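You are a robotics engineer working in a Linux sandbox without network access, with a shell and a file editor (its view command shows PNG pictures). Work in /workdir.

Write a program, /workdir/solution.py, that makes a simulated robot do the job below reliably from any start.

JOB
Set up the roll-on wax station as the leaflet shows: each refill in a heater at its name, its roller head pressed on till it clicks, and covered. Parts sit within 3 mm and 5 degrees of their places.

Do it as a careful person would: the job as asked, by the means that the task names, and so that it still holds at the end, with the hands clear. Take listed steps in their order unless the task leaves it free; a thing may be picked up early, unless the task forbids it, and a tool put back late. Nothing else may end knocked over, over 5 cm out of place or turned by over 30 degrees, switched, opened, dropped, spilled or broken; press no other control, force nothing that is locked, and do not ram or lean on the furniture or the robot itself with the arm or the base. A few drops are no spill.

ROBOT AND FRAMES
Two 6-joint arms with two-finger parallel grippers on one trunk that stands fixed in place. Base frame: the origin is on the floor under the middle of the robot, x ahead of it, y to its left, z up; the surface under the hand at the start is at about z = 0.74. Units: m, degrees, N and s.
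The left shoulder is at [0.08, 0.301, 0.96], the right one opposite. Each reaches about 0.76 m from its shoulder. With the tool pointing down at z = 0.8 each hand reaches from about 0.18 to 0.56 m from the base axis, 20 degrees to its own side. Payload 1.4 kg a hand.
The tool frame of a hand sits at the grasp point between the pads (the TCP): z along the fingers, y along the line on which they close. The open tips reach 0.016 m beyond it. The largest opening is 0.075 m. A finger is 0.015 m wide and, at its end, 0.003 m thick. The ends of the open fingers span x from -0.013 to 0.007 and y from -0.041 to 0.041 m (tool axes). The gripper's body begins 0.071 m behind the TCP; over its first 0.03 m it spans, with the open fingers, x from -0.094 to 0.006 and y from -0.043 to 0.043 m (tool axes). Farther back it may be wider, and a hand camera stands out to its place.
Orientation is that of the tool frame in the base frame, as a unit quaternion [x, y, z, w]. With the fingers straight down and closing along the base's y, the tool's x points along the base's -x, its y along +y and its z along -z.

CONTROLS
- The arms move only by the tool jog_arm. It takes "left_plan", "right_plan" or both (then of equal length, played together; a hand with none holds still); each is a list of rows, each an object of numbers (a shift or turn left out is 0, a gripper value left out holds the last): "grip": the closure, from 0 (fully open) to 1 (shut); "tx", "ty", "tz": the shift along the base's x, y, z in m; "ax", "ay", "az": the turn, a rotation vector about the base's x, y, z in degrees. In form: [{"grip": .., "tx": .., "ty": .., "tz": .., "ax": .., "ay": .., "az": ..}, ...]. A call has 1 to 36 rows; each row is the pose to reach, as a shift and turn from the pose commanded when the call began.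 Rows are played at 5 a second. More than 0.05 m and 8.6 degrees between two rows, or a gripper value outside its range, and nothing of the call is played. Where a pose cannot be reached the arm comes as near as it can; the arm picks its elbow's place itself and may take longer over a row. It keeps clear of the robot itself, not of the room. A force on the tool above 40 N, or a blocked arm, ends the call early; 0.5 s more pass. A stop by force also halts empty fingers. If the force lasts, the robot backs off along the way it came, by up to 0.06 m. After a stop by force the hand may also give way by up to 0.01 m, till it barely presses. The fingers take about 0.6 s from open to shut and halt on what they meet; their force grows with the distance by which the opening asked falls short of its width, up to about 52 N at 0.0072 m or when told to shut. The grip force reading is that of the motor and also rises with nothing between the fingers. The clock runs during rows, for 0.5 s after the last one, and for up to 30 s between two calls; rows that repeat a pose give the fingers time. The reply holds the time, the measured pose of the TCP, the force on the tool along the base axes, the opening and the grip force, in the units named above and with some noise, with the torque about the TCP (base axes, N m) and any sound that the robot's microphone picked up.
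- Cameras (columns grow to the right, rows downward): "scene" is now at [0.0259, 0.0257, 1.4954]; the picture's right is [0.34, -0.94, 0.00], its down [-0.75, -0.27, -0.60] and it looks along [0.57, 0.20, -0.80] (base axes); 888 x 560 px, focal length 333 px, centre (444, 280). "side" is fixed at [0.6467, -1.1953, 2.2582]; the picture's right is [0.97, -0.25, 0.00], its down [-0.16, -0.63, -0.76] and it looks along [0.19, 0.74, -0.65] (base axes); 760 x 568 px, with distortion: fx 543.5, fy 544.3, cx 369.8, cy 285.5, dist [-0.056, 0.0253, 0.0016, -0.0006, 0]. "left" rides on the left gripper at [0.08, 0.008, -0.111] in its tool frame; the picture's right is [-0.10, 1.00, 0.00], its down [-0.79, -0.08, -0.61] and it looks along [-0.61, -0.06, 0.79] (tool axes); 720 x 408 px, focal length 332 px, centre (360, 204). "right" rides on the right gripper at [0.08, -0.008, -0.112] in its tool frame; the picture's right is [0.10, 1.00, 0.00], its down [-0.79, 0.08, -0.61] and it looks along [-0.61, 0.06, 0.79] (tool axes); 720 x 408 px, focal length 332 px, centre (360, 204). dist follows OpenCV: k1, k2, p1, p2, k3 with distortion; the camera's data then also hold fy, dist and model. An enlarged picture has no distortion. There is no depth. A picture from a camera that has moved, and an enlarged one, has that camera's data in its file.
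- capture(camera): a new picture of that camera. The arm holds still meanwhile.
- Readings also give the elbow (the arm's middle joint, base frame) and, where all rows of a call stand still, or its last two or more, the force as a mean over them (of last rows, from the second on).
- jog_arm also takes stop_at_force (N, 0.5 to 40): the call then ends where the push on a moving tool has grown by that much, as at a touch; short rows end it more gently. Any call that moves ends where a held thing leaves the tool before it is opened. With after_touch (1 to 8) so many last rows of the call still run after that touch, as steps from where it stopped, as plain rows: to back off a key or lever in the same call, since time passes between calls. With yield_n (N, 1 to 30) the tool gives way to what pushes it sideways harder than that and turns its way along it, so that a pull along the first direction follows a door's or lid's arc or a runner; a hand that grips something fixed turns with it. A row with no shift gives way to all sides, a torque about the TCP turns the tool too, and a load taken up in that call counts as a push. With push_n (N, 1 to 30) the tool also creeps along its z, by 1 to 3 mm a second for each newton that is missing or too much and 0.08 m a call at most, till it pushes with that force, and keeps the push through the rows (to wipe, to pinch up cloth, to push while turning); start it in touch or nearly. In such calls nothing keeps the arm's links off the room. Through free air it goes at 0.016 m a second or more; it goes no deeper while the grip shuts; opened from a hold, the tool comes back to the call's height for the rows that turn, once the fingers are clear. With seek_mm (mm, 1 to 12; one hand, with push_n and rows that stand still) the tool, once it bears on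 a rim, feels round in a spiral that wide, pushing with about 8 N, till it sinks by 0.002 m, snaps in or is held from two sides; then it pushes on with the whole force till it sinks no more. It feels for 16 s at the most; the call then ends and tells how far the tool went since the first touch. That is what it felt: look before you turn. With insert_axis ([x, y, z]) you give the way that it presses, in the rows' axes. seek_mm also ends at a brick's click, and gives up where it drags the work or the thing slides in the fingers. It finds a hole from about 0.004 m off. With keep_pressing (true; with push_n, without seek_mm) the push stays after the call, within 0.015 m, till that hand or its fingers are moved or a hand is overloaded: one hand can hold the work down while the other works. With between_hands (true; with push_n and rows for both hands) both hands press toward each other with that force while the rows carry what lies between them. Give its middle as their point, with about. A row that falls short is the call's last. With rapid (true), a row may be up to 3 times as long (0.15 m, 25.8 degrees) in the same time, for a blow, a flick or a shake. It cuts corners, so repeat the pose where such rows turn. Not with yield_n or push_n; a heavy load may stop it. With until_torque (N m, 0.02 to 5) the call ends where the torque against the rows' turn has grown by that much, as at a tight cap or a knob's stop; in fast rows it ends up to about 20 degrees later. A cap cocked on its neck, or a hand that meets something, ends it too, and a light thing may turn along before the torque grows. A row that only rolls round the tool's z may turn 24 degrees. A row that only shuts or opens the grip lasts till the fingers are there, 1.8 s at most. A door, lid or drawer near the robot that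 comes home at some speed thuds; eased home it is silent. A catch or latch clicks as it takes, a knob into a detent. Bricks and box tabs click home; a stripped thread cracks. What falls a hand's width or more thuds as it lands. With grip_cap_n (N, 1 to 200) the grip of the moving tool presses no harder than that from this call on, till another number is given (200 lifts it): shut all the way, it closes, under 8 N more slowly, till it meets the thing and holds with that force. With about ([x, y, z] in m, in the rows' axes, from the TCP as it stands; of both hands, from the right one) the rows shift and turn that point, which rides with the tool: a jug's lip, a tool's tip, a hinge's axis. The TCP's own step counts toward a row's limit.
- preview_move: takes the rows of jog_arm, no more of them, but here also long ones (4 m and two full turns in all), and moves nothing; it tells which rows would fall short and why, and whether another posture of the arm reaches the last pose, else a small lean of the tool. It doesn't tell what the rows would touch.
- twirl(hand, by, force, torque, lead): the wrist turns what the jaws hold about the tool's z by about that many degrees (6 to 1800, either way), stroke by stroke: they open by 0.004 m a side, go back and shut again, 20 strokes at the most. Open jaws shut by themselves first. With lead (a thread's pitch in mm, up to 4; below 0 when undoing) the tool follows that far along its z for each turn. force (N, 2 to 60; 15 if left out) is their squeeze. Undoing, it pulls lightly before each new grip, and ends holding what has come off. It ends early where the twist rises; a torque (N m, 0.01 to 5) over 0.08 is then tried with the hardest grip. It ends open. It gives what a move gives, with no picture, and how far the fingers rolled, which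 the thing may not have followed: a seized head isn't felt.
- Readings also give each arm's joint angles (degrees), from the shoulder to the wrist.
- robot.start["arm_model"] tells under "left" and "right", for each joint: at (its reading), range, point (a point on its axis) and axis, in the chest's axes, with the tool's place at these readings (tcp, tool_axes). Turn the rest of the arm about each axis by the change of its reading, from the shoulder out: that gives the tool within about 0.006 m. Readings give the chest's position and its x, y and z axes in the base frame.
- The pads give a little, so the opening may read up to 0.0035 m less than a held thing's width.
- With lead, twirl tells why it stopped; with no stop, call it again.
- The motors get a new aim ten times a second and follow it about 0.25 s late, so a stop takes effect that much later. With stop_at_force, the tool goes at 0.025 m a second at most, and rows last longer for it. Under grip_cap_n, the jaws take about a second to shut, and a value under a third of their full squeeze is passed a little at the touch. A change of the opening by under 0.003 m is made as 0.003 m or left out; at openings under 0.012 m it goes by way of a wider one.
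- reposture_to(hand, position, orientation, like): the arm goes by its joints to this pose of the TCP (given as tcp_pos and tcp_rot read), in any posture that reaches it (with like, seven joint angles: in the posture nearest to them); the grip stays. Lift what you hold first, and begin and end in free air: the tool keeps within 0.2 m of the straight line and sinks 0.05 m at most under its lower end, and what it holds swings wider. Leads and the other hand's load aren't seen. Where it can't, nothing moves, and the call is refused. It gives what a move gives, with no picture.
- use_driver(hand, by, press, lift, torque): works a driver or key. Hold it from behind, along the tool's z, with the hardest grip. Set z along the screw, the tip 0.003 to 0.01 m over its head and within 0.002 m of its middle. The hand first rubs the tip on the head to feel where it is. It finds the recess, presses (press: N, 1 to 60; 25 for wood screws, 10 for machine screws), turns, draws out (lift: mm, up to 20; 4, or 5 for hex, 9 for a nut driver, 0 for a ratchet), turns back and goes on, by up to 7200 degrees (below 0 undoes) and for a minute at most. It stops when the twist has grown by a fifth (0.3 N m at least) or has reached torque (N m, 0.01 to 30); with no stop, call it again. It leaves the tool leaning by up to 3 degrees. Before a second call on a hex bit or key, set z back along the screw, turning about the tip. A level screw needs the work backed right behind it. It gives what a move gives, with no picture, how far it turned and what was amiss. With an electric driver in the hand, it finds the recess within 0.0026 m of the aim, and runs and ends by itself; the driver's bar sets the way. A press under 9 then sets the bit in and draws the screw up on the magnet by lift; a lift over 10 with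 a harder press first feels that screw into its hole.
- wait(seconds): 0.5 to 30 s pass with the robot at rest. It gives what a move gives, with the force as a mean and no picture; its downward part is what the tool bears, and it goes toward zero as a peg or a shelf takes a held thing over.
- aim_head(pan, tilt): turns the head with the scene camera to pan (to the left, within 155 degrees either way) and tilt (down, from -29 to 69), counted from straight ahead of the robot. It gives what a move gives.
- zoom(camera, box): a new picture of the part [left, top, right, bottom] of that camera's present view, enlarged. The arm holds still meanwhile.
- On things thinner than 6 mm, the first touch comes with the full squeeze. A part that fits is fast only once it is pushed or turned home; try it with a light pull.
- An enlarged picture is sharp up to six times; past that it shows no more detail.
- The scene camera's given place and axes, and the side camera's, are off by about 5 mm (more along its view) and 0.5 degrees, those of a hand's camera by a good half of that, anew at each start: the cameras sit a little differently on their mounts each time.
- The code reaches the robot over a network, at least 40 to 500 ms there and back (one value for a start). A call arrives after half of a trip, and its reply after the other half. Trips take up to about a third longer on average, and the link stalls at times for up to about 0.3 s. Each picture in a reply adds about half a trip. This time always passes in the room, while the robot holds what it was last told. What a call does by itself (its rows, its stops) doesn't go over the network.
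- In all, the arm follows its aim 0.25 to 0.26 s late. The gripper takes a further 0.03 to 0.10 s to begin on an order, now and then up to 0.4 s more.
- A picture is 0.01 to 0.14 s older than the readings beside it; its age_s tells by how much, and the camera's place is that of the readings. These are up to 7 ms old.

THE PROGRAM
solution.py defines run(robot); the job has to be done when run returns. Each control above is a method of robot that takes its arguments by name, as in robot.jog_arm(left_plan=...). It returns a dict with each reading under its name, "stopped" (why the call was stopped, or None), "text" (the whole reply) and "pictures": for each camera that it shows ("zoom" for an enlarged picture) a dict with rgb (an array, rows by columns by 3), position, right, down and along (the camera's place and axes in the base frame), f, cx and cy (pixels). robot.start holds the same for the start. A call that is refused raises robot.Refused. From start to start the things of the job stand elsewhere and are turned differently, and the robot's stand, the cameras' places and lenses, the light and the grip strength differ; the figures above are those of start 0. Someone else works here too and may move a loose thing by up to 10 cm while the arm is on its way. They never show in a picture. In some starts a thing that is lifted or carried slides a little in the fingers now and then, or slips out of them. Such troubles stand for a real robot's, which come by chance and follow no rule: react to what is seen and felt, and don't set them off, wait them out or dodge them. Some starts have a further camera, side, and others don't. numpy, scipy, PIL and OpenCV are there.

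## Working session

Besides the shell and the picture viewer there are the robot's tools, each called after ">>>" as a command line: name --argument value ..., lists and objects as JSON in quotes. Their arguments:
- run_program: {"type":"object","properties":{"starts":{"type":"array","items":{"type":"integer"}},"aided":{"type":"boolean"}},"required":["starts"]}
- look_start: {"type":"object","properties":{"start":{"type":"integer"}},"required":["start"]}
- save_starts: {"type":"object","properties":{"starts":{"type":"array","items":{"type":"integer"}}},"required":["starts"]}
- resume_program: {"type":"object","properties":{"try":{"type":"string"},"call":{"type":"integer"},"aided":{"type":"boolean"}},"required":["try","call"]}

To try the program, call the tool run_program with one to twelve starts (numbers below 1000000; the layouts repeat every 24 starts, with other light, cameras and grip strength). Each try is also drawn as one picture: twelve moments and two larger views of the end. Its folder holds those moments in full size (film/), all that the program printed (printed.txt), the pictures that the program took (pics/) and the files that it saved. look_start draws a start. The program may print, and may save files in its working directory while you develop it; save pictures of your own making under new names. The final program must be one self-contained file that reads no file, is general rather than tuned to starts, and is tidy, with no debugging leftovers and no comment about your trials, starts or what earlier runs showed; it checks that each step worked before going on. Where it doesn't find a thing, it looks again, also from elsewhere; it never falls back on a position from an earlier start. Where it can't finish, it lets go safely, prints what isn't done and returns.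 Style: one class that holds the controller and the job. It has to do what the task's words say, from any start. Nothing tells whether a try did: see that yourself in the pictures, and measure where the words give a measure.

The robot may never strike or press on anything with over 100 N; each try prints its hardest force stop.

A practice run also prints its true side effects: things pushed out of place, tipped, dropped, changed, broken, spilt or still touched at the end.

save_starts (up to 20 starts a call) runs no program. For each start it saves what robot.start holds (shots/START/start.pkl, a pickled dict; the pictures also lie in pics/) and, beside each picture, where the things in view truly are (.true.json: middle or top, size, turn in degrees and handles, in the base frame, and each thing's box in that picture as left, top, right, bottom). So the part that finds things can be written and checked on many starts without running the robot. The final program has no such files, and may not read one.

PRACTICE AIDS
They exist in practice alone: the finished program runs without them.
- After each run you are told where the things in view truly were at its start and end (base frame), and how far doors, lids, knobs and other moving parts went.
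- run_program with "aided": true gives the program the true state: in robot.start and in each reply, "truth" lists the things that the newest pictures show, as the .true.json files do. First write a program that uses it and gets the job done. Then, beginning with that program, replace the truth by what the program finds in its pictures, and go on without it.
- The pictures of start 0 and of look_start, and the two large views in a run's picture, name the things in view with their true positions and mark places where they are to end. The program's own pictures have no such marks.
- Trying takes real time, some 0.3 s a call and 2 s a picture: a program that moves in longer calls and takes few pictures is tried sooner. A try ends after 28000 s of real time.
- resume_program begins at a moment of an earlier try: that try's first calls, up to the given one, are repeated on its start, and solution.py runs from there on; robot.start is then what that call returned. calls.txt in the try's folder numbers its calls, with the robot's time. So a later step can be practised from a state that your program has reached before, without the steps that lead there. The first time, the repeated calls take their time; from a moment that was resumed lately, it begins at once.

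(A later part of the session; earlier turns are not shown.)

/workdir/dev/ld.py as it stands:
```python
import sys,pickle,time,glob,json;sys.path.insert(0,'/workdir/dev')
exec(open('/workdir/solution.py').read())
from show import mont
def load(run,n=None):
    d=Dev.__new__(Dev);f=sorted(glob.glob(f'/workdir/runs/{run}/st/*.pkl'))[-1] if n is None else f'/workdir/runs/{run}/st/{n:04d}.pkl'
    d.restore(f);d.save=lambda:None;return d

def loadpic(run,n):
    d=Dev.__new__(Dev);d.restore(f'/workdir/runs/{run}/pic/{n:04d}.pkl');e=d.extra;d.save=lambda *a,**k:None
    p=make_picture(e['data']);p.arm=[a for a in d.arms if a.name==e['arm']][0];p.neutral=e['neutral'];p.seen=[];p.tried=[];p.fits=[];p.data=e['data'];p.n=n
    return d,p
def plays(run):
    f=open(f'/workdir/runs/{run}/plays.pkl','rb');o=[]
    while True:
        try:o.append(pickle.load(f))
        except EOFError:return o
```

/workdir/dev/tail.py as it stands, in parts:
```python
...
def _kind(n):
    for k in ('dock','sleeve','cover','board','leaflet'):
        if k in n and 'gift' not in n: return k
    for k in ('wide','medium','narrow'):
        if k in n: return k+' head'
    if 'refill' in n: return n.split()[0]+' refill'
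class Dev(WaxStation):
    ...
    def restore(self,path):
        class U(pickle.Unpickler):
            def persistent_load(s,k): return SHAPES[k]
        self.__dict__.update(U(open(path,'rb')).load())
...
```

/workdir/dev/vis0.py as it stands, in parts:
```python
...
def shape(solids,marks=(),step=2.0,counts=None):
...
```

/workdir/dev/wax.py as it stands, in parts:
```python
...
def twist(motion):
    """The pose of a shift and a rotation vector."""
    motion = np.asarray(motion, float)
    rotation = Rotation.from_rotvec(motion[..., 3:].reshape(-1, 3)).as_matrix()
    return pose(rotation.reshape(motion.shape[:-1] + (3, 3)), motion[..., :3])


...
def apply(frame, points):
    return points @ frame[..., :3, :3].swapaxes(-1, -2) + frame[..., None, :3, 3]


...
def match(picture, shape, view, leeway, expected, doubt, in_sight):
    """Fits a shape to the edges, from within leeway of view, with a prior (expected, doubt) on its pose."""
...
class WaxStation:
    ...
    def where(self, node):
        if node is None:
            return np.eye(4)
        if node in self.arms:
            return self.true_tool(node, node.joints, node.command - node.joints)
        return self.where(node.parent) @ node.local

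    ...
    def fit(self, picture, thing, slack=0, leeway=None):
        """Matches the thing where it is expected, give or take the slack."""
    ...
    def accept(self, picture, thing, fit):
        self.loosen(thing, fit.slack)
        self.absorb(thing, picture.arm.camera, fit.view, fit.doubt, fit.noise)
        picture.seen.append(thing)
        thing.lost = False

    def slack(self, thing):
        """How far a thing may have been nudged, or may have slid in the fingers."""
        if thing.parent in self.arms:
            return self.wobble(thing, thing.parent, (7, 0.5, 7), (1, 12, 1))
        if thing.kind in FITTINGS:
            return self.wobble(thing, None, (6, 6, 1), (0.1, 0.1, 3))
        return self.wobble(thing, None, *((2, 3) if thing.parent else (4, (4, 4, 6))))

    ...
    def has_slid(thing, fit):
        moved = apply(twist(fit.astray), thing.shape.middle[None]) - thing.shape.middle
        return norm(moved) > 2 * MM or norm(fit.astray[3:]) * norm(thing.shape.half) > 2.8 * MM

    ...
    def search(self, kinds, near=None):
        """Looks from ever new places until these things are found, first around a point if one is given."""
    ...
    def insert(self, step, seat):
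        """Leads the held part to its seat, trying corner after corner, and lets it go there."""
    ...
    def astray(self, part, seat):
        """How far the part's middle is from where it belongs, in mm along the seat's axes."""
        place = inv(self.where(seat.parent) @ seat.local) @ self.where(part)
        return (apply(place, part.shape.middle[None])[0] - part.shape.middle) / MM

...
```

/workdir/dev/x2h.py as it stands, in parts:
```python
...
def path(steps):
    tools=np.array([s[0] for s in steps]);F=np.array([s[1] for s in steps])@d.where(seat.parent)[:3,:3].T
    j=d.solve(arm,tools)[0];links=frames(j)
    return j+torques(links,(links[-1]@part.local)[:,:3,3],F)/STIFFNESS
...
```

View /tmp/m.jpg

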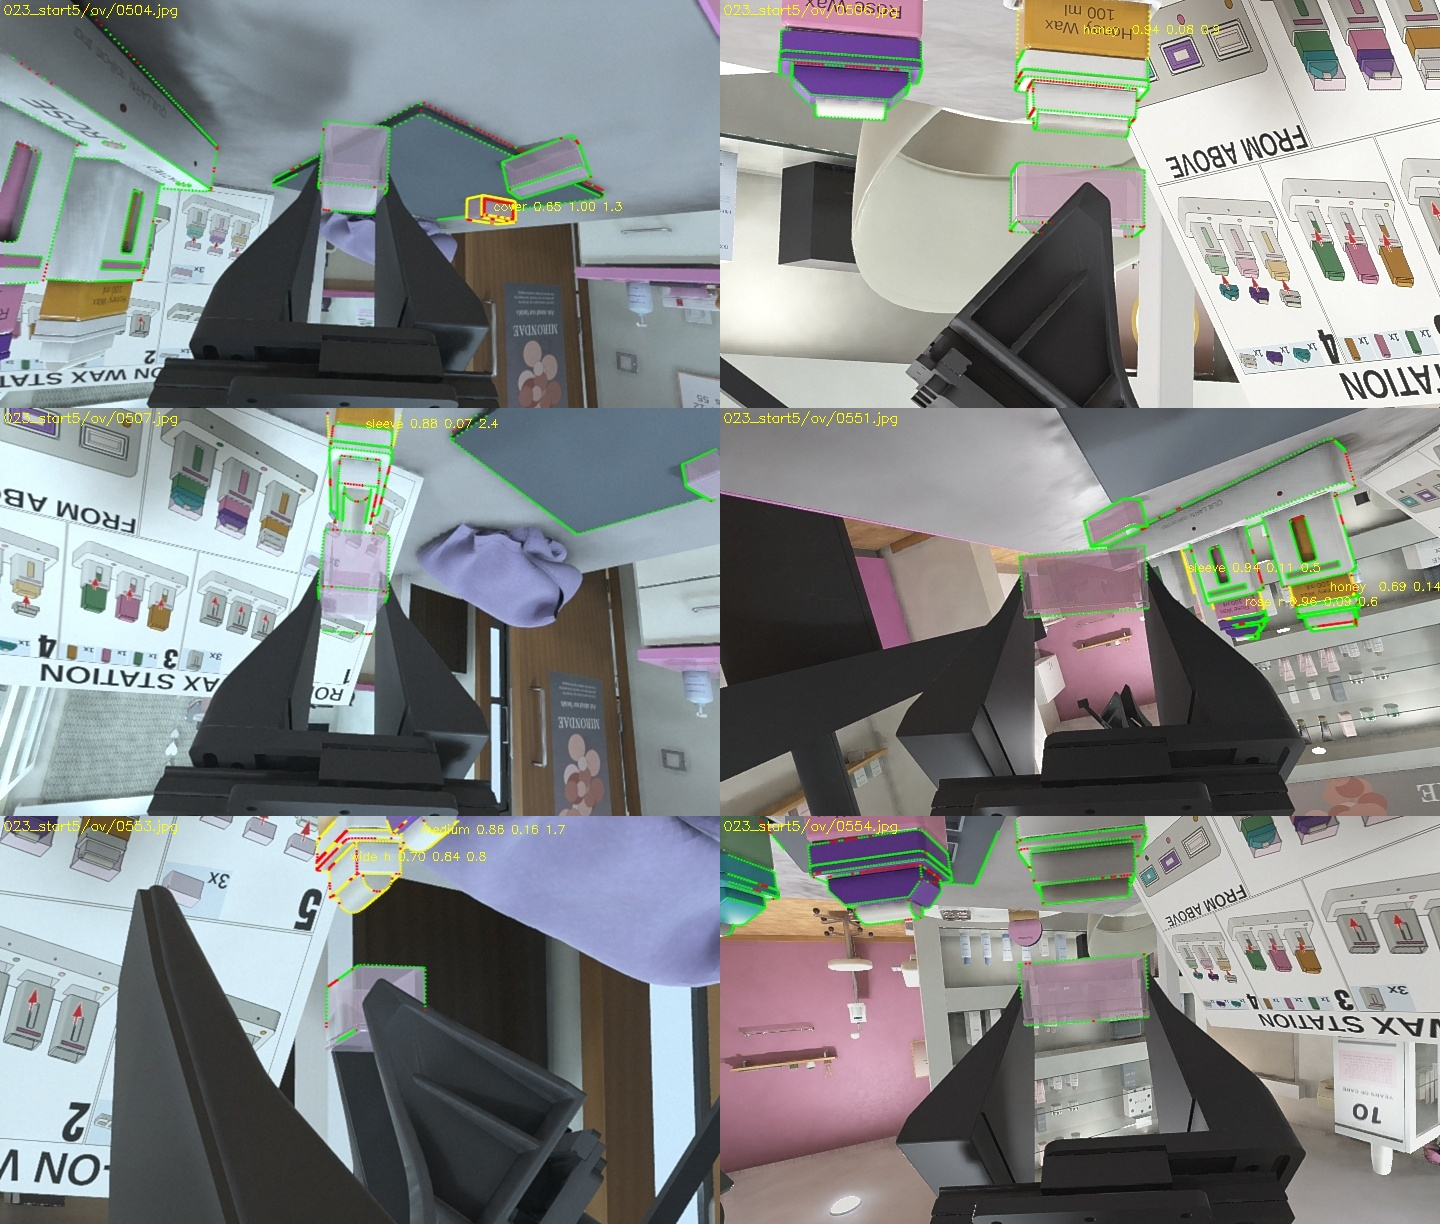

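```bash
cd /workdir && cat > dev/slide.py <<'EOF'
import sys;sys.path.insert(0,'/workdir/dev')
from ld import *
import os
for run in sys.argv[1:]:
    F=[];f=open(f'/workdir/runs/{run}/fits.pkl','rb')
    while True:
        try:F.append(pickle.load(f))
        except EOFError:break
    tot=0
    for n in sorted(int(os.path.basename(x)[:4]) for x in glob.glob(f'/workdir/runs/{run}/pic/*.pkl')):
        d=Dev.__new__(Dev);d.restore(f'/workdir/runs/{run}/pic/{n:04d}.pkl')
        held=[a.load for a in d.arms if a.load]
        if not held: continue
        d,p=loadpic(run,n);t=[a.load for a in d.arms if a.load][0];tot+=1
        for o in sorted(d.things,key=lambda e:-norm(e.shape.half)):
            if o is t: break
            g=o.kind!='leaflet' and d.fit(p,o)
            if g and g.shown>.25 and g.support>.72 and g.surprise<5: d.accept(p,o,g)
        a=d.fit(p,t)
        if not a or a.shown<.25: continue
        w=d.fit(p,t,d.slack(t))
        c=apply(d.where(t),t.shape.middle[None])[0];T=[x for x in d.extra['truth'] if _kind(x['name'])==t.kind]
        T=min(T,key=lambda x:norm(c-x['centre'])) if T else None
        tilt=lambda v:np.degrees(np.arccos((d.where(p.arm.camera)@v)[2,2]))
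        if w and d.has_slid(t,w) or T and abs(tilt(a.view)-T['tilt'])>4:
            moved=apply(twist(w.astray),t.shape.middle[None])-t.shape.middle
            print(run[-1],n,t.kind[:9].ljust(9),'own ' if p.arm is t.parent else 'look','w%.0f'%(t.parent.opening*1000),'sup %.2f %.2f merit %.0f %.0f shown %.2f'%(a.support,w.support,a.merit,w.merit,a.shown),'slide %.1fmm %.0fdeg'%(norm(moved)*1000,np.degrees(norm(w.astray[3:]))),'tilt %.0f %.0f true'%(tilt(a.view),tilt(w.view)),T and round(T['tilt']))
    print(run,tot,'held pictures')
EOF
cat > /tmp/fixld.py <<'EOF'
EOF
(OMP_NUM_THREADS=1 python3 -c "
import sys;sys.argv=['x','023_start0','023_start1','023_start2'];src=open('dev/slide.py').read().replace('from ld import *','from ld import *\nfrom ld import _kind');exec(src)" > /tmp/s1.txt 2>&1 &
OMP_NUM_THREADS=1 python3 -c "
import sys;sys.argv=['x','023_start3','023_start5'];src=open('dev/slide.py').read().replace('from ld import *','from ld import *\nfrom ld import _kind');exec(src)" > /tmp/s2.txt 2>&1; wait); cat /tmp/s1.txt /tmp/s2.txt
```

```text
0 76 sleeve    look w35 sup 0.27 0.77 merit -38 34 shown 0.41 slide 11.0mm 1deg tilt 3 3 true 3
0 77 sleeve    own  w35 sup 0.73 0.52 merit 19 -0 shown 0.59 slide 12.9mm 8deg tilt 8 10 true 3
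0 79 sleeve    look w35 sup 0.23 0.87 merit -35 41 shown 0.33 slide 12.8mm 1deg tilt 9 9 true 10
0 87 sleeve    own  w35 sup 0.78 0.80 merit 24 25 shown 0.40 slide 3.4mm 6deg tilt 1 5 true 1
0 90 sleeve    own  w35 sup 0.87 0.83 merit 43 39 shown 0.52 slide 2.8mm 4deg tilt 5 5 true 7
0 108 sleeve    own  w35 sup 0.90 0.53 merit 65 1 shown 0.73 slide 9.8mm 1deg tilt 2 1 true 1
0 110 sleeve    look w35 sup 0.81 0.81 merit 68 66 shown 0.69 slide 4.5mm 0deg tilt 2 2 true 2
0 111 sleeve    own  w35 sup 0.80 0.75 merit 48 40 shown 0.74 slide 5.0mm 3deg tilt 2 1 true 2
0 113 sleeve    look w35 sup 0.86 0.86 merit 76 76 shown 0.66 slide 2.1mm 1deg tilt 8 8 true 8
0 118 sleeve    look w35 sup 0.85 0.84 merit 52 50 shown 0.47 slide 2.2mm 2deg tilt 1 1 true 1
0 147 sleeve    look w35 sup 0.60 0.59 merit 15 12 shown 0.63 slide 12.2mm 2deg tilt 2 3 true 2
0 151 sleeve    own  w35 sup 0.82 0.74 merit 61 44 shown 0.87 slide 2.6mm 1deg tilt 8 8 true 8
0 157 sleeve    look w35 sup 0.68 0.84 merit 26 57 shown 0.48 slide 5.3mm 3deg tilt 4 4 true 4
0 158 sleeve    own  w35 sup 0.81 0.81 merit 49 49 shown 0.72 slide 2.3mm 0deg tilt 4 4 true 4
0 174 sleeve    look w35 sup 0.86 0.87 merit 37 38 shown 0.31 slide 2.3mm 1deg tilt 2 2 true 2
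0 269 aloe refi own  w49 sup 0.86 0.93 merit 31 35 shown 0.55 slide 4.8mm 2deg tilt 85 87 true 87
0 271 aloe refi own  w49 sup 0.81 0.90 merit 26 33 shown 0.58 slide 4.2mm 2deg tilt 6 2 true 3
0 293 aloe refi look w25 sup 0.93 0.94 merit 71 72 shown 0.81 slide 10.1mm 1deg tilt 1 2 true 2
0 294 aloe refi own  w25 sup 0.71 0.92 merit 26 55 shown 0.67 slide 5.8mm 1deg tilt 2 1 true 2
0 296 aloe refi look w25 sup 0.95 0.95 merit 65 65 shown 0.79 slide 3.6mm 1deg tilt 9 9 true 9
0 297 aloe refi own  w25 sup 0.92 0.92 merit 55 55 shown 0.66 slide 3.4mm 1deg tilt 9 9 true 9
0 303 aloe refi look w25 sup 0.94 0.95 merit 55 56 shown 0.62 slide 5.2mm 2deg tilt 2 2 true 2
0 307 aloe refi look w25 sup 0.94 0.91 merit 61 57 shown 0.68 slide 2.9mm 2deg tilt 10 11 true 9
0 311 aloe refi look w25 sup 0.93 0.93 merit 41 42 shown 0.48 slide 3.1mm 2deg tilt 1 0 true 1
0 356 rose refi look w25 sup 0.94 0.94 merit 59 60 shown 0.67 slide 3.9mm 1deg tilt 1 1 true 2
0 364 rose refi look w25 sup 0.93 0.93 merit 37 38 shown 0.43 slide 2.5mm 2deg tilt 0 0 true 0
0 365 rose refi own  w25 sup 0.93 0.88 merit 60 45 shown 0.71 slide 2.9mm 7deg tilt 0 7 true 0
0 384 honey ref look w49 sup 0.87 0.88 merit 57 58 shown 0.77 slide 6.8mm 3deg tilt 2 2 true 2
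0 385 honey ref own  w49 sup 0.93 0.93 merit 78 79 shown 0.89 slide 4.2mm 2deg tilt 2 2 true 2
0 387 honey ref look w49 sup 0.92 0.94 merit 63 62 shown 0.83 slide 9.5mm 2deg tilt 9 10 true 9
0 388 honey ref own  w49 sup 0.89 0.85 merit 69 65 shown 0.87 slide 5.4mm 2deg tilt 9 9 true 9
0 395 honey ref own  w49 sup 0.93 0.93 merit 64 64 shown 0.74 slide 5.6mm 2deg tilt 3 3 true 2
0 431 narrow he look w48 sup 0.87 0.87 merit 97 97 shown 0.75 slide 3.2mm 2deg tilt 2 2 true 1
0 440 narrow he own  w48 sup 0.88 0.50 merit 71 -4 shown 0.80 slide 10.6mm 29deg tilt 2 31 true 4
0 473 medium he own  w48 sup 0.85 0.74 merit 92 55 shown 0.86 slide 2.7mm 22deg tilt 109 130 true 108
0 499 medium he look w49 sup 0.88 0.88 merit 111 110 shown 0.84 slide 6.4mm 5deg tilt 4 5 true 2
0 500 medium he own  w49 sup 0.81 0.66 merit 87 42 shown 0.86 slide 9.7mm 1deg tilt 1 5 true 2
0 503 medium he own  w49 sup 0.77 0.58 merit 75 14 shown 0.86 slide 9.5mm 8deg tilt 8 19 true 9
0 508 medium he look w49 sup 0.84 0.84 merit 100 100 shown 0.85 slide 4.5mm 2deg tilt 1 1 true 4
0 509 medium he own  w49 sup 0.77 0.78 merit 75 77 shown 0.86 slide 2.2mm 3deg tilt 4 4 true 4
0 512 medium he look w49 sup 0.86 0.85 merit 103 107 shown 0.82 slide 4.1mm 3deg tilt 15 15 true 13
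0 513 medium he own  w49 sup 0.71 0.62 merit 58 32 shown 0.86 slide 15.8mm 6deg tilt 11 21 true 13
0 520 medium he look w49 sup 0.85 0.85 merit 104 104 shown 0.85 slide 3.9mm 1deg tilt 2 2 true 5
0 521 medium he own  w49 sup 0.80 0.52 merit 84 -3 shown 0.86 slide 20.5mm 8deg tilt 5 9 true 5
0 573 wide head own  w24 sup 0.86 0.83 merit 74 65 shown 0.87 slide 0.7mm 8deg tilt 2 8 true 0
0 575 wide head look w24 sup 0.92 0.93 merit 84 84 shown 0.68 slide 4.7mm 3deg tilt 2 2 true 2
0 576 wide head own  w24 sup 0.81 0.82 merit 59 62 shown 0.87 slide 2.5mm 2deg tilt 1 1 true 2
0 578 wide head look w24 sup 0.95 0.95 merit 64 65 shown 0.74 slide 4.6mm 2deg tilt 12 12 true 13
0 584 wide head look w24 sup 0.91 0.91 merit 80 80 shown 0.68 slide 6.2mm 2deg tilt 2 2 true 2
0 585 wide head own  w24 sup 0.86 0.76 merit 73 41 shown 0.87 slide 7.2mm 22deg tilt 2 20 true 2
0 616 cover     own  w25 sup 0.85 0.76 merit 26 20 shown 0.65 slide 10.0mm 22deg tilt 0 22 true 0
0 618 cover     look w25 sup 0.50 0.56 merit -3 3 shown 0.74 slide 15.4mm 1deg tilt 3 2 true 4
0 622 cover     own  w25 sup 0.83 0.78 merit 24 21 shown 0.65 slide 2.5mm 8deg tilt 10 15 true 10
0 647 cover     look w49 sup 0.66 0.81 merit 15 34 shown 0.78 slide 5.6mm 2deg tilt 3 3 true 4
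0 648 cover     own  w49 sup 0.88 0.90 merit 40 44 shown 0.85 slide 4.3mm 2deg tilt 3 4 true 4
0 650 cover     look w49 sup 0.82 0.82 merit 33 31 shown 0.75 slide 2.1mm 1deg tilt 13 13 true 12
0 651 cover     own  w49 sup 0.91 0.91 merit 35 34 shown 0.84 slide 3.5mm 0deg tilt 13 13 true 12
0 656 cover     look w49 sup 0.86 0.75 merit 39 26 shown 0.79 slide 3.3mm 7deg tilt 0 6 true 1
0 657 cover     own  w49 sup 0.96 0.89 merit 39 24 shown 0.84 slide 5.6mm 24deg tilt 2 25 true 1
0 675 cover     look w24 sup 0.89 0.89 merit 31 32 shown 0.57 slide 4.2mm 1deg tilt 5 5 true 5
0 676 cover     own  w24 sup 0.73 0.68 merit 16 12 shown 0.66 slide 8.6mm 8deg tilt 5 8 true 5
0 678 cover     look w24 sup 0.96 0.96 merit 32 31 shown 0.69 slide 3.6mm 1deg tilt 8 7 true 8
0 687 cover     look w24 sup 0.69 0.86 merit 13 27 shown 0.53 slide 3.4mm 8deg tilt 7 8 true 9
0 691 cover     look w24 sup 0.90 0.67 merit 30 12 shown 0.55 slide 4.9mm 5deg tilt 15 14 true 14
0 692 cover     own  w24 sup 0.72 0.74 merit 15 17 shown 0.66 slide 0.8mm 7deg tilt 15 15 true 14
0 700 cover     look w24 sup 0.84 0.85 merit 26 27 shown 0.55 slide 3.1mm 7deg tilt 4 5 true 5
0 704 cover     look w24 sup 0.95 0.95 merit 32 32 shown 0.71 slide 4.0mm 1deg tilt 9 9 true 10
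0 705 cover     own  w24 sup 0.78 0.71 merit 20 15 shown 0.65 slide 4.2mm 9deg tilt 9 14 true 10
0 708 cover     own  w24 sup 0.79 0.79 merit 21 21 shown 0.65 slide 0.8mm 6deg tilt 12 16 true 12
0 709 cover     own  w24 sup 0.77 0.78 merit 20 20 shown 0.66 slide 0.2mm 1deg tilt 16 16 true 12
0 711 cover     look w24 sup 0.91 0.91 merit 34 34 shown 0.61 slide 1.9mm 6deg tilt 6 6 true 6
0 712 cover     own  w24 sup 0.77 0.76 merit 19 21 shown 0.65 slide 4.7mm 15deg tilt 5 9 true 6
0 714 cover     look w24 sup 0.55 0.89 merit 1 31 shown 0.51 slide 5.1mm 15deg tilt 9 15 true 14
0 720 cover     look w24 sup 0.84 0.83 merit 25 27 shown 0.55 slide 2.1mm 0deg tilt 1 1 true 2
023_start0 126 held pictures
1 49 sleeve    look w35 sup 0.90 0.90 merit 71 71 shown 0.55 slide 2.2mm 1deg tilt 2 2 true 2
1 52 sleeve    look w35 sup 0.91 0.91 merit 76 76 shown 0.58 slide 3.8mm 0deg tilt 7 7 true 7
1 53 sleeve    own  w35 sup 0.87 0.87 merit 25 26 shown 0.63 slide 3.5mm 2deg tilt 8 9 true 7
1 59 sleeve    look w35 sup 0.90 0.90 merit 49 49 shown 0.38 slide 2.1mm 0deg tilt 1 0 true 1
1 60 sleeve    own  w35 sup 0.84 0.85 merit 22 23 shown 0.62 slide 2.5mm 2deg tilt 1 2 true 1
1 77 sleeve    own  w35 sup 0.98 0.72 merit 36 29 shown 0.49 slide 0.5mm 5deg tilt 1 4 true 1
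1 79 sleeve    look w35 sup 0.79 0.79 merit 31 31 shown 0.34 slide 4.4mm 1deg tilt 2 2 true 2
1 80 sleeve    own  w35 sup 0.76 0.91 merit 23 34 shown 0.61 slide 3.8mm 2deg tilt 1 1 true 2
1 83 sleeve    own  w35 sup 0.80 0.68 merit 22 10 shown 0.51 slide 7.7mm 17deg tilt 9 17 true 7
1 156 aloe refi own  w49 sup 0.93 0.74 merit 79 42 shown 0.91 slide 11.2mm 5deg tilt 1 4 true 1
1 176 aloe refi look w25 sup 0.95 0.71 merit 27 14 shown 0.33 slide 17.1mm 3deg tilt 3 3 true 3
1 179 aloe refi look w25 sup 0.94 0.95 merit 34 36 shown 0.44 slide 2.3mm 2deg tilt 8 8 true 9
1 186 aloe refi look w25 sup 0.73 0.95 merit 16 23 shown 0.35 slide 6.3mm 6deg tilt 1 2 true 1
1 187 aloe refi own  w25 sup 0.90 0.91 merit 48 50 shown 0.64 slide 2.7mm 5deg tilt 3 3 true 1
1 204 rose refi look w25 sup 0.94 0.93 merit 58 58 shown 0.73 slide 3.4mm 1deg tilt 2 2 true 2
1 205 rose refi own  w25 sup 0.88 0.89 merit 53 54 shown 0.69 slide 1.2mm 3deg tilt 2 2 true 2
1 207 rose refi look w25 sup 0.91 0.92 merit 60 61 shown 0.81 slide 2.9mm 3deg tilt 9 9 true 9
1 214 rose refi look w25 sup 0.95 0.95 merit 45 45 shown 0.49 slide 3.9mm 3deg tilt 1 1 true 1
1 215 rose refi own  w25 sup 0.89 0.77 merit 55 37 shown 0.70 slide 1.3mm 6deg tilt 0 7 true 1
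1 230 honey ref look w49 sup 0.92 0.92 merit 61 64 shown 0.81 slide 9.2mm 1deg tilt 1 1 true 1
1 231 honey ref own  w49 sup 0.92 0.93 merit 76 76 shown 0.90 slide 5.5mm 1deg tilt 1 1 true 1
1 233 honey ref look w49 sup 0.96 0.96 merit 69 72 shown 0.83 slide 6.5mm 1deg tilt 9 8 true 9
1 234 honey ref own  w49 sup 0.90 0.82 merit 71 52 shown 0.88 slide 3.3mm 1deg tilt 10 8 true 9
1 239 honey ref look w49 sup 0.89 0.90 merit 44 44 shown 0.56 slide 6.1mm 1deg tilt 1 1 true 1
1 240 honey ref own  w49 sup 0.91 0.89 merit 56 54 shown 0.68 slide 4.0mm 1deg tilt 1 1 true 1
1 304 narrow he own  w24 sup 0.91 0.91 merit 89 90 shown 0.86 slide 3.4mm 1deg tilt 1 1 true 1
1 310 narrow he look w24 sup 0.83 0.83 merit 62 63 shown 0.54 slide 2.3mm 2deg tilt 1 2 true 1
1 311 narrow he own  w24 sup 0.88 0.88 merit 83 78 shown 0.86 slide 2.7mm 4deg tilt 1 2 true 1
1 341 medium he own  w49 sup 0.80 0.65 merit 82 34 shown 0.91 slide 2.2mm 8deg tilt 108 116 true 108
1 359 medium he own  w49 sup 0.89 0.87 merit 115 110 shown 0.88 slide 1.2mm 5deg tilt 109 103 true 109
1 361 medium he look w49 sup 0.89 0.90 merit 108 108 shown 0.79 slide 2.1mm 8deg tilt 9 9 true 6
1 362 medium he own  w49 sup 0.89 0.78 merit 114 80 shown 0.88 slide 2.9mm 1deg tilt 6 8 true 6
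1 364 medium he look w49 sup 0.84 0.84 merit 93 92 shown 0.81 slide 3.3mm 1deg tilt 14 14 true 11
1 369 medium he own  w49 sup 0.91 0.77 merit 122 77 shown 0.89 slide 3.7mm 1deg tilt 3 0 true 3
1 393 wide head own  w49 sup 0.93 0.70 merit 94 28 shown 0.90 slide 1.7mm 20deg tilt 109 128 true 109
1 420 wide head look w48 sup 0.93 0.93 merit 101 102 shown 0.82 slide 2.6mm 1deg tilt 13 13 true 11
1 421 wide head own  w48 sup 0.97 0.88 merit 126 61 shown 0.92 slide 2.5mm 12deg tilt 10 6 true 11
1 425 wide head own  w48 sup 0.92 0.68 merit 81 18 shown 0.69 slide 15.7mm 3deg tilt 1 2 true 3
023_start1 75 held pictures
2 77 sleeve    look w35 sup 0.86 0.85 merit 66 65 shown 0.57 slide 8.3mm 1deg tilt 1 1 true 1
2 78 sleeve    own  w35 sup 0.92 0.84 merit 60 48 shown 0.64 slide 9.0mm 1deg tilt 0 1 true 1
2 80 sleeve    look w35 sup 0.90 0.90 merit 70 74 shown 0.55 slide 8.4mm 0deg tilt 9 9 true 9
2 81 sleeve    own  w35 sup 0.92 0.92 merit 62 64 shown 0.67 slide 2.1mm 1deg tilt 8 8 true 9
2 87 sleeve    look w35 sup 0.86 0.89 merit 43 48 shown 0.37 slide 5.5mm 2deg tilt 1 2 true 1
2 88 sleeve    own  w35 sup 0.93 0.93 merit 55 52 shown 0.57 slide 3.3mm 2deg tilt 2 2 true 1
2 103 sleeve    look w35 sup 0.91 0.91 merit 95 95 shown 0.71 slide 2.6mm 0deg tilt 1 1 true 1
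2 111 sleeve    look w35 sup 0.91 0.91 merit 73 75 shown 0.55 slide 2.2mm 0deg tilt 0 0 true 0
2 150 sleeve    own  w59 sup 0.81 0.40 merit 36 -41 shown 0.93 slide 18.5mm 14deg tilt 2 16 true 2
2 153 sleeve    own  w59 sup 0.87 0.61 merit 44 18 shown 0.93 slide 17.9mm 9deg tilt 9 17 true 9
2 160 sleeve    own  w59 sup 0.80 0.49 merit 36 -5 shown 0.93 slide 7.1mm 2deg tilt 2 1 true 2
2 174 aloe refi own  w25 sup 0.91 0.91 merit 47 47 shown 0.61 slide 1.5mm 6deg tilt 8 8 true 2
2 176 aloe refi look w25 sup 0.93 0.94 merit 64 65 shown 0.73 slide 5.7mm 8deg tilt 5 5 true 4
2 177 aloe refi own  w25 sup 0.86 0.85 merit 48 40 shown 0.70 slide 4.6mm 7deg tilt 4 2 true 4
2 179 aloe refi look w25 sup 0.86 0.87 merit 47 45 shown 0.64 slide 3.6mm 4deg tilt 11 11 true 11
2 180 aloe refi own  w25 sup 0.87 0.87 merit 42 43 shown 0.61 slide 1.1mm 5deg tilt 11 9 true 11
2 186 aloe refi look w25 sup 0.64 0.64 merit 13 12 shown 0.53 slide 2.0mm 4deg tilt 1 0 true 3
2 187 aloe refi own  w25 sup 0.93 0.93 merit 57 56 shown 0.66 slide 3.4mm 4deg tilt 3 4 true 3
2 210 rose refi own  w25 sup 0.92 0.92 merit 63 63 shown 0.75 slide 2.1mm 1deg tilt 1 1 true 1
2 212 rose refi look w25 sup 0.89 0.64 merit 55 17 shown 0.69 slide 10.4mm 3deg tilt 1 3 true 1
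2 213 rose refi own  w25 sup 0.93 0.93 merit 64 66 shown 0.75 slide 3.3mm 0deg tilt 1 0 true 1
2 222 rose refi look w25 sup 0.93 0.89 merit 39 32 shown 0.45 slide 6.2mm 1deg tilt 1 1 true 1
2 239 honey ref look w25 sup 0.93 0.92 merit 58 60 shown 0.68 slide 3.5mm 2deg tilt 1 3 true 1
2 240 honey ref own  w25 sup 0.93 0.94 merit 65 65 shown 0.75 slide 1.4mm 3deg tilt 1 1 true 1
2 242 honey ref look w25 sup 0.94 0.94 merit 57 58 shown 0.62 slide 3.8mm 2deg tilt 11 12 true 11
2 248 honey ref look w25 sup 0.91 0.92 merit 38 39 shown 0.46 slide 3.6mm 1deg tilt 2 2 true 2
2 249 honey ref own  w25 sup 0.91 0.91 merit 60 61 shown 0.73 slide 2.4mm 1deg tilt 2 1 true 2
2 286 narrow he look w48 sup 0.88 0.88 merit 70 70 shown 0.52 slide 4.3mm 2deg tilt 2 2 true 1
2 289 narrow he look w48 sup 0.94 0.94 merit 51 52 shown 0.45 slide 3.5mm 1deg tilt 11 12 true 11
2 297 narrow he look w48 sup 0.93 0.77 merit 69 41 shown 0.45 slide 4.3mm 10deg tilt 1 10 true 0
2 355 medium he look w48 sup 0.88 0.88 merit 68 68 shown 0.51 slide 4.0mm 1deg tilt 1 1 true 1
2 358 medium he look w48 sup 0.90 0.70 merit 49 22 shown 0.51 slide 3.2mm 4deg tilt 12 15 true 12
2 364 medium he look w48 sup 0.94 0.86 merit 61 41 shown 0.40 slide 5.3mm 6deg tilt 2 7 true 2
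2 447 wide head look w24 sup 0.63 0.24 merit 10 -33 shown 0.64 slide 14.5mm 23deg tilt 6 22 true 1
2 448 wide head own  w24 sup 0.93 0.93 merit 89 95 shown 0.86 slide 2.3mm 7deg tilt 1 1 true 1
2 450 wide head look w24 sup 0.95 0.52 merit 65 -9 shown 0.75 slide 5.8mm 22deg tilt 12 29 true 11
2 511 cover     look w49 sup 0.33 0.72 merit -12 16 shown 0.40 slide 6.6mm 7deg tilt 1 12 true 7
2 512 cover     own  w49 sup 0.76 0.79 merit 21 27 shown 0.67 slide 6.6mm 8deg tilt 5 4 true 7
2 514 cover     look w49 sup 0.84 0.84 merit 22 23 shown 0.49 slide 4.4mm 3deg tilt 7 7 true 7
2 523 cover     own  w49 sup 0.71 0.75 merit 13 15 shown 0.51 slide 1.2mm 6deg tilt 2 3 true 2
2 543 cover     own  w49 sup 0.90 0.91 merit 42 43 shown 0.83 slide 1.9mm 12deg tilt 4 13 true 4
2 546 cover     own  w49 sup 0.85 0.89 merit 37 40 shown 0.84 slide 0.4mm 8deg tilt 1 9 true 10
2 566 cover     look w25 sup 0.80 0.44 merit 27 -7 shown 0.67 slide 9.1mm 14deg tilt 6 16 true 6
2 569 cover     look w25 sup 0.85 0.85 merit 29 29 shown 0.82 slide 2.5mm 3deg tilt 14 14 true 14
2 576 cover     look w25 sup 0.78 0.29 merit 24 -25 shown 0.65 slide 14.2mm 1deg tilt 5 5 true 4
2 581 cover     own  w25 sup 0.79 0.76 merit 21 19 shown 0.66 slide 2.7mm 4deg tilt 12 13 true 12
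2 585 cover     look w25 sup 0.78 0.61 merit 13 2 shown 0.35 slide 22.6mm 3deg tilt 2 4 true 2
2 602 cover     own  w49 sup 0.90 0.89 merit 43 41 shown 0.83 slide 2.1mm 3deg tilt 7 1 true 0
2 604 cover     look w49 sup 0.87 0.88 merit 28 30 shown 0.55 slide 2.0mm 3deg tilt 5 5 true 4
2 605 cover     own  w49 sup 0.86 0.79 merit 38 30 shown 0.82 slide 0.3mm 6deg tilt 3 0 true 4
2 607 cover     look w49 sup 0.82 0.82 merit 23 22 shown 0.53 slide 3.4mm 0deg tilt 5 5 true 5
2 613 cover     look w49 sup 0.86 0.84 merit 18 28 shown 0.36 slide 4.5mm 2deg tilt 0 1 true 1
023_start2 98 held pictures
3 51 sleeve    look w59 sup 0.78 0.79 merit 62 66 shown 0.69 slide 2.4mm 1deg tilt 2 2 true 2
3 81 sleeve    look w59 sup 0.88 0.88 merit 93 91 shown 0.76 slide 2.1mm 1deg tilt 2 2 true 2
3 91 sleeve    look w59 sup 0.91 0.91 merit 77 77 shown 0.57 slide 2.1mm 0deg tilt 0 0 true 1
3 132 sleeve    look w59 sup 0.94 0.94 merit 138 138 shown 0.99 slide 3.4mm 1deg tilt 1 1 true 1
3 133 sleeve    own  w59 sup 0.82 0.60 merit 38 9 shown 0.93 slide 10.8mm 3deg tilt 1 3 true 1
3 136 sleeve    own  w59 sup 0.85 0.76 merit 41 49 shown 0.93 slide 14.1mm 8deg tilt 10 17 true 9
3 142 sleeve    look w59 sup 0.93 0.93 merit 116 118 shown 0.84 slide 3.5mm 0deg tilt 2 2 true 2
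3 143 sleeve    own  w59 sup 0.79 0.65 merit 33 21 shown 0.93 slide 4.3mm 9deg tilt 1 8 true 2
3 180 honey ref look w25 sup 0.94 0.94 merit 60 61 shown 0.67 slide 5.7mm 2deg tilt 2 3 true 2
3 181 honey ref own  w25 sup 0.96 0.97 merit 58 55 shown 0.69 slide 3.4mm 2deg tilt 2 1 true 2
3 183 honey ref look w25 sup 0.91 0.91 merit 61 59 shown 0.74 slide 3.8mm 1deg tilt 9 8 true 9
3 184 honey ref own  w25 sup 0.89 0.90 merit 45 46 shown 0.72 slide 2.5mm 2deg tilt 9 8 true 9
3 189 honey ref look w25 sup 0.93 0.93 merit 39 39 shown 0.44 slide 2.6mm 4deg tilt 1 1 true 1
3 190 honey ref own  w25 sup 0.92 0.90 merit 51 48 shown 0.64 slide 4.2mm 1deg tilt 1 2 true 1
3 228 rose refi look w25 sup 0.92 0.93 merit 62 63 shown 0.71 slide 4.0mm 1deg tilt 1 1 true 1
3 257 aloe refi look w25 sup 0.95 0.96 merit 67 67 shown 0.79 slide 4.0mm 1deg tilt 1 1 true 1
3 258 aloe refi own  w25 sup 0.93 0.93 merit 76 77 shown 0.87 slide 2.6mm 0deg tilt 1 1 true 1
3 260 aloe refi look w25 sup 0.95 0.94 merit 63 62 shown 0.76 slide 2.3mm 1deg tilt 9 9 true 9
3 261 aloe refi own  w25 sup 0.94 0.94 merit 77 78 shown 0.87 slide 2.6mm 1deg tilt 9 9 true 9
3 264 aloe refi look w25 sup 0.89 0.91 merit 51 54 shown 0.65 slide 4.6mm 1deg tilt 1 1 true 1
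3 265 aloe refi own  w25 sup 0.94 0.95 merit 78 78 shown 0.87 slide 2.8mm 0deg tilt 1 1 true 1
3 268 aloe refi look w25 sup 0.94 0.94 merit 65 65 shown 0.72 slide 4.0mm 1deg tilt 9 10 true 9
3 273 aloe refi look w25 sup 0.94 0.94 merit 49 49 shown 0.55 slide 2.8mm 0deg tilt 1 1 true 1
3 316 wide head look w48 sup 0.87 0.87 merit 40 41 shown 0.39 slide 3.3mm 2deg tilt 14 15 true 13
3 317 wide head own  w48 sup 0.96 0.87 merit 124 70 shown 0.94 slide 5.2mm 4deg tilt 12 11 true 13
3 320 wide head look w48 sup 0.83 0.76 merit 70 51 shown 0.79 slide 8.3mm 8deg tilt 1 7 true 1
3 351 medium he look w24 sup 0.82 0.81 merit 74 73 shown 0.67 slide 5.2mm 2deg tilt 1 1 true 1
3 354 medium he look w24 sup 0.87 0.87 merit 67 68 shown 0.56 slide 3.0mm 1deg tilt 11 11 true 11
3 361 medium he look w24 sup 0.85 0.86 merit 75 76 shown 0.62 slide 3.0mm 1deg tilt 1 1 true 0
3 389 narrow he own  w48 sup 0.85 0.85 merit 97 98 shown 0.92 slide 2.6mm 1deg tilt 107 107 true 108
3 430 narrow he look w24 sup 0.92 0.92 merit 81 80 shown 0.60 slide 6.1mm 1deg tilt 1 1 true 0
3 433 narrow he look w24 sup 0.93 0.93 merit 73 77 shown 0.54 slide 3.0mm 1deg tilt 12 12 true 11
3 434 narrow he own  w24 sup 0.88 0.75 merit 94 55 shown 0.86 slide 5.1mm 15deg tilt 12 22 true 11
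3 439 narrow he look w24 sup 0.93 0.93 merit 80 81 shown 0.58 slide 5.0mm 1deg tilt 1 2 true 1
3 471 cover     look w49 sup 0.84 0.83 merit 30 27 shown 0.64 slide 5.0mm 2deg tilt 2 2 true 1
3 474 cover     look w49 sup 0.88 0.72 merit 33 17 shown 0.64 slide 4.5mm 4deg tilt 9 7 true 9
3 480 cover     look w49 sup 0.83 0.83 merit 28 28 shown 0.62 slide 6.1mm 2deg tilt 4 4 true 3
3 481 cover     own  w49 sup 0.84 0.70 merit 23 21 shown 0.70 slide 10.8mm 14deg tilt 3 18 true 3
023_start3 87 held pictures
5 78 sleeve    own  w35 sup 0.92 0.67 merit 31 18 shown 0.49 slide 1.5mm 6deg tilt 2 3 true 2
5 80 sleeve    look w35 sup 0.79 0.81 merit 29 32 shown 0.33 slide 2.5mm 2deg tilt 1 2 true 1
5 83 sleeve    look w35 sup 0.80 0.82 merit 33 35 shown 0.35 slide 3.5mm 0deg tilt 8 8 true 8
5 84 sleeve    own  w35 sup 0.87 0.68 merit 25 18 shown 0.47 slide 3.3mm 4deg tilt 8 11 true 8
5 91 sleeve    own  w35 sup 0.87 0.89 merit 15 17 shown 0.28 slide 2.2mm 1deg tilt 1 1 true 1
5 108 sleeve    look w59 sup 0.90 0.91 merit 97 96 shown 0.73 slide 6.8mm 1deg tilt 1 1 true 1
5 111 sleeve    look w59 sup 0.91 0.91 merit 102 102 shown 0.77 slide 3.5mm 1deg tilt 8 8 true 8
5 118 sleeve    look w59 sup 0.90 0.89 merit 74 74 shown 0.57 slide 3.0mm 2deg tilt 1 1 true 1
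5 138 sleeve    own  w59 sup 0.87 0.69 merit 97 45 shown 0.84 slide 4.6mm 5deg tilt 2 7 true 2
5 189 honey ref own  w25 sup 0.86 0.87 merit 47 49 shown 0.70 slide 1.3mm 4deg tilt 6 6 true 2
5 191 honey ref look w25 sup 0.80 0.92 merit 24 34 shown 0.44 slide 6.4mm 7deg tilt 2 3 true 2
5 192 honey ref own  w25 sup 0.86 0.91 merit 46 59 shown 0.69 slide 2.0mm 4deg tilt 2 2 true 2
5 194 honey ref look w25 sup 0.79 0.90 merit 30 43 shown 0.60 slide 0.7mm 7deg tilt 9 8 true 9
5 195 honey ref own  w25 sup 0.91 0.88 merit 53 49 shown 0.69 slide 1.5mm 4deg tilt 9 9 true 9
5 199 honey ref look w25 sup 0.92 0.70 merit 25 13 shown 0.29 slide 10.7mm 2deg tilt 1 2 true 1
5 200 honey ref own  w25 sup 0.89 0.85 merit 50 46 shown 0.67 slide 1.7mm 5deg tilt 1 5 true 1
5 221 rose refi look w25 sup 0.94 0.94 merit 66 67 shown 0.81 slide 4.6mm 1deg tilt 1 2 true 1
5 224 rose refi look w25 sup 0.94 0.88 merit 64 50 shown 0.71 slide 6.6mm 2deg tilt 9 8 true 9
5 228 rose refi look w25 sup 0.93 0.90 merit 46 44 shown 0.52 slide 3.6mm 2deg tilt 0 1 true 1
5 243 aloe refi own  w49 sup 0.94 0.56 merit 32 6 shown 0.37 slide 23.5mm 9deg tilt 2 10 true 1
5 245 aloe refi look w49 sup 0.89 0.95 merit 34 40 shown 0.43 slide 14.0mm 3deg tilt 1 1 true 1
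5 246 aloe refi own  w49 sup 0.92 0.85 merit 41 27 shown 0.49 slide 10.6mm 3deg tilt 2 3 true 1
5 248 aloe refi look w49 sup 0.88 0.81 merit 47 44 shown 0.69 slide 6.9mm 14deg tilt 8 5 true 10
5 249 aloe refi own  w49 sup 0.93 0.94 merit 40 51 shown 0.46 slide 5.1mm 2deg tilt 9 9 true 10
5 254 aloe refi own  w49 sup 0.94 0.69 merit 24 14 shown 0.27 slide 1.5mm 5deg tilt 1 5 true 3
5 309 wide head own  w24 sup 0.95 0.94 merit 94 77 shown 0.86 slide 4.1mm 12deg tilt 4 12 true 0
5 311 wide head look w24 sup 0.67 0.70 merit 10 8 shown 0.33 slide 8.4mm 3deg tilt 4 3 true 11
5 312 wide head own  w24 sup 0.72 0.89 merit 30 61 shown 0.83 slide 9.5mm 6deg tilt 8 4 true 11
5 315 wide head own  w24 sup 0.91 0.95 merit 66 68 shown 0.87 slide 1.3mm 3deg tilt 29 32 true 14
5 335 wide head look w24 sup 0.87 0.87 merit 72 72 shown 0.67 slide 2.4mm 0deg tilt 2 2 true 1
5 336 wide head own  w24 sup 0.90 0.90 merit 82 81 shown 0.86 slide 2.3mm 1deg tilt 2 2 true 1
5 338 wide head look w24 sup 0.87 0.88 merit 56 59 shown 0.60 slide 12.0mm 3deg tilt 11 11 true 11
5 339 wide head own  w24 sup 0.93 0.94 merit 91 93 shown 0.85 slide 3.0mm 3deg tilt 11 11 true 11
5 344 wide head look w24 sup 0.87 0.87 merit 63 61 shown 0.63 slide 7.2mm 2deg tilt 1 1 true 1
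5 345 wide head own  w24 sup 0.91 0.92 merit 84 87 shown 0.86 slide 2.6mm 1deg tilt 0 0 true 1
5 370 medium he look w24 sup 0.57 0.89 merit 8 83 shown 0.68 slide 6.4mm 1deg tilt 2 1 true 1
5 371 medium he own  w24 sup 0.90 0.83 merit 92 76 shown 0.85 slide 4.0mm 2deg tilt 1 1 true 1
5 373 medium he look w24 sup 0.95 0.93 merit 66 67 shown 0.65 slide 2.6mm 2deg tilt 13 13 true 12
5 444 narrow he look w24 sup 0.90 0.91 merit 87 90 shown 0.68 slide 7.1mm 2deg tilt 2 2 true 1
5 445 narrow he own  w24 sup 0.85 0.72 merit 84 48 shown 0.85 slide 7.5mm 13deg tilt 2 13 true 1
5 453 narrow he look w24 sup 0.91 0.90 merit 87 86 shown 0.66 slide 6.6mm 1deg tilt 2 2 true 1
5 454 narrow he own  w24 sup 0.86 0.66 merit 86 32 shown 0.85 slide 6.2mm 23deg tilt 1 24 true 1
5 483 cover     own  w49 sup 0.98 0.98 merit 52 52 shown 0.84 slide 1.1mm 1deg tilt 5 5 true 0
5 485 cover     own  w49 sup 0.90 0.90 merit 43 43 shown 0.84 slide 0.2mm 1deg tilt 0 0 true 5
5 506 cover     look w25 sup 0.72 0.76 merit 22 27 shown 0.78 slide 3.4mm 1deg tilt 1 1 true 2
5 507 cover     own  w25 sup 0.73 0.81 merit 17 23 shown 0.68 slide 4.6mm 10deg tilt 1 9 true 2
5 510 cover     own  w25 sup 0.78 0.94 merit 21 34 shown 0.67 slide 3.0mm 10deg tilt 27 39 true 39
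5 529 cover     own  w25 sup 0.84 0.85 merit 27 27 shown 0.67 slide 3.2mm 8deg tilt 0 8 true 0
5 532 cover     own  w25 sup 0.68 0.89 merit 13 31 shown 0.68 slide 2.2mm 9deg tilt 13 23 true 23
5 551 cover     own  w49 sup 0.89 0.89 merit 26 52 shown 0.83 slide 1.2mm 7deg tilt 12 15 true 13
5 553 cover     look w49 sup 0.80 0.79 merit 20 19 shown 0.49 slide 6.7mm 2deg tilt 1 0 true 1
5 554 cover     own  w49 sup 0.84 0.85 merit 23 23 shown 0.83 slide 2.5mm 4deg tilt 0 3 true 0
5 556 cover     own  w49 sup 0.98 0.98 merit 33 32 shown 0.66 slide 0.8mm 1deg tilt 89 88 true 93
5 573 cover     own  w48 sup 0.81 0.81 merit 50 50 shown 0.88 slide 1.3mm 1deg tilt 90 90 true 0
5 575 cover     own  w48 sup 0.88 0.88 merit 62 63 shown 0.88 slide 0.0mm 2deg tilt 89 89 true 1
023_start5 93 held pictures
```

```bash
cd /workdir && cat > dev/tries.py <<'EOF'
import sys,re
for run in sys.argv[1:]:
    out=[];cur=None
    for l in open(f'/workdir/runs/{run}/log.txt'):
        m=re.match(r'\[(\d+) \d+s\] plan (.*?) \[.*(left|right) (FINAL|stage).*cost ([\d.]+) w(\d+) tilt pick (\S+) put (\S+)',l)
        if m:
            k=m[2].split();k=(k[0][:3]+k[1][0].upper()) if len(k)>1 else k[0][:3]
            out.append('%s:%s'%(m[1],k)+('>' if m[4]=='stage' else '(%s%s,%s c%s)'%(m[3][0],m[6],m[8],m[5])))
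        m=re.search(r'straight \[(.*?)\].*?(T\[.*, (.*?)\]|$)',l)
        if m: out[-1]+=' %.0f'%float(m[1].split()[2])+('/%s'%m[3][2:] if m[3] else '')
        if 'pressing' in l: out[-1]+=' P'
        if 'snap' in l: out[-1]+='*'
        if 'SETBACK' in l and out: out[-1]+=' !'+l.split('SETBACK')[1].strip()[-14:].replace(' ','_')
    print(run,' | '.join(out));print()
EOF
python3 dev/tries.py 023_start{0,1,2,3,5}
```

```text
023_start0 63:sle(l35,30 c0.8) 7/804 !does_not_reach | 88:sle> | 98:sle(l35,35 c1.0) 2/806 | 123:sle(l35,15 c0.3) !om_the_fingers | 136:sle(l35,15 c0.3) 4/806 | 162:sle(l35,20 c0.4) 12/815 | 188:aloR> | 216:aloR(l25,40 c1.2) !om_the_fingers | 232:aloR> | 260:aloR> | 278:aloR(l25,40 c1.2) 88/913 64/89 | 322:rosR(r25,46 c1.5) !om_the_fingers | 341:rosR(r25,45 c1.5) 62/888 | 369:honR(r49,25 c0.7) 67/892 | 399:narH> | 419:narH(r49,65 c2.8) 5/897 P* | 460:medH> | 480:medH(l49,-55 c2.4) 6/897 4/896 P* | 536:widH> | 560:widH(l25,5 c0.4) 4/897 P* | 603:cov(l25,38 c1.5) -0/903 | 634:cov(l49,-19 c0.8) 2/904 | 660:cov(l25,11 c0.5) 16/917 13/915 !t_where_it_was | 709:cov(l25,10 c1.5) 1/903

023_start1 36:sle(l35,55 c2.1) 2/804 | 64:sle(l35,35 c1.0) 0/804 | 94:sle> | 116:sle(l59,45 c1.7) 8/811 | 144:aloR> | 164:aloR(r25,50 c1.8) 54/882 | 191:rosR(r25,35 c1.0) 62/887 | 219:honR(r49,25 c0.7) 69/894 | 244:narH> | 264:narH> | 285:narH(r25,45 c1.8) !t_where_it_was | 292:narH(r25,45 c2.0) 3/897 P* | 330:medH> | 348:medH(r49,-54 c2.5) 4/897 P* | 384:widH> | 402:widH(r49,69 c3.2) 4/897 P* !r_to_its_place !r_to_its_place !r_to_its_place !r_to_its_place !r_to_its_place !r_to_its_place !r_to_its_place !r_to_its_place

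023_start2 63:sle(l35,15 c0.3) 3/807 | 92:sle(l35,10 c0.2) 6/81 | 116:sle> | 135:sle(r59,-35 c1.4) 4/808 | 164:aloR(r25,45 c1.5) 55/883 | 197:rosR(r25,25 c0.6) 64/891 | 227:honR(r25,25 c0.7) 69/897 | 253:narH> | 274:narH(l49,20 c0.8) 4/897 P* | 313:medH> | 333:medH(l25,15 c0.6) !t_where_it_was | 342:medH(l49,11 c0.6) 3/896 P P* | 405:widH> | 432:widH(r25,5 c0.5) 3/897 P P* | 500:cov(l49,20 c1.0) 0/903 | 526:cov(l49,16 c0.8) !ds_no_free_way | 544:cov> | 554:cov(r25,21 c0.9) 10/911 0/902 | 589:cov(l49,12 c0.7) -0/902

023_start3 37:sle(l59,45 c1.6) 4/807 | 66:sle(l59,30 c1.0) 5/808 | 96:sle> | 117:sle(r59,-35 c1.5) 4/808 | 147:honR> | 167:honR(r25,50 c1.8) 57/885 | 194:rosR> | 217:rosR(r25,30 c0.8) 67/893 | 243:aloR(r25,15 c0.3) 87/913 69/893 | 278:widH> | 300:widH(l49,69 c3.3) 4/897 P* | 338:medH(r25,25 c0.9) 3/896 P* | 376:narH> | 398:narH> | 416:narH(r25,5 c0.5) 3/896 P* | 457:cov(l49,51 c2.2) 19/919 !does_not_reach | 482:cov> !r_to_its_place !r_to_its_place !r_to_its_place !r_to_its_place !r_to_its_place !r_to_its_place !r_to_its_place

023_start5 44:sle> | 63:sle(r35,35 c0.9) 5/808 | 95:sle(l59,40 c1.5) 2/805 | 123:sle(l59,35 c1.2) 2/804 | 152:honR> | 175:honR(r25,45 c1.5) 67/892 | 204:rosR(r25,30 c0.8) 64/89 | 233:aloR(r49,25 c2.2) 68/893 | 258:widH> | 279:widH> | 300:widH(r25,40 c1.5) !e_wide_head_in | 313:widH> | 323:widH(r25,40 c2.5) 4/897 P* | 359:medH(r25,20 c0.9) 3/896 P* | 394:narH> | 412:narH> | 430:narH(r25,5 c0.4) 4/897 P* | 470:cov> | 492:cov(r25,40 c1.6) !d_the_cover_in | 508:cov> | 517:cov(r25,40 c2.6) !ds_no_free_way | 530:cov> | 540:cov(l49,56 c3.6) !d_the_cover_in | 554:cov> | 564:cov> !r_to_its_place !r_to_its_place !r_to_its_place !r_to_its_place !r_to_its_place
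```

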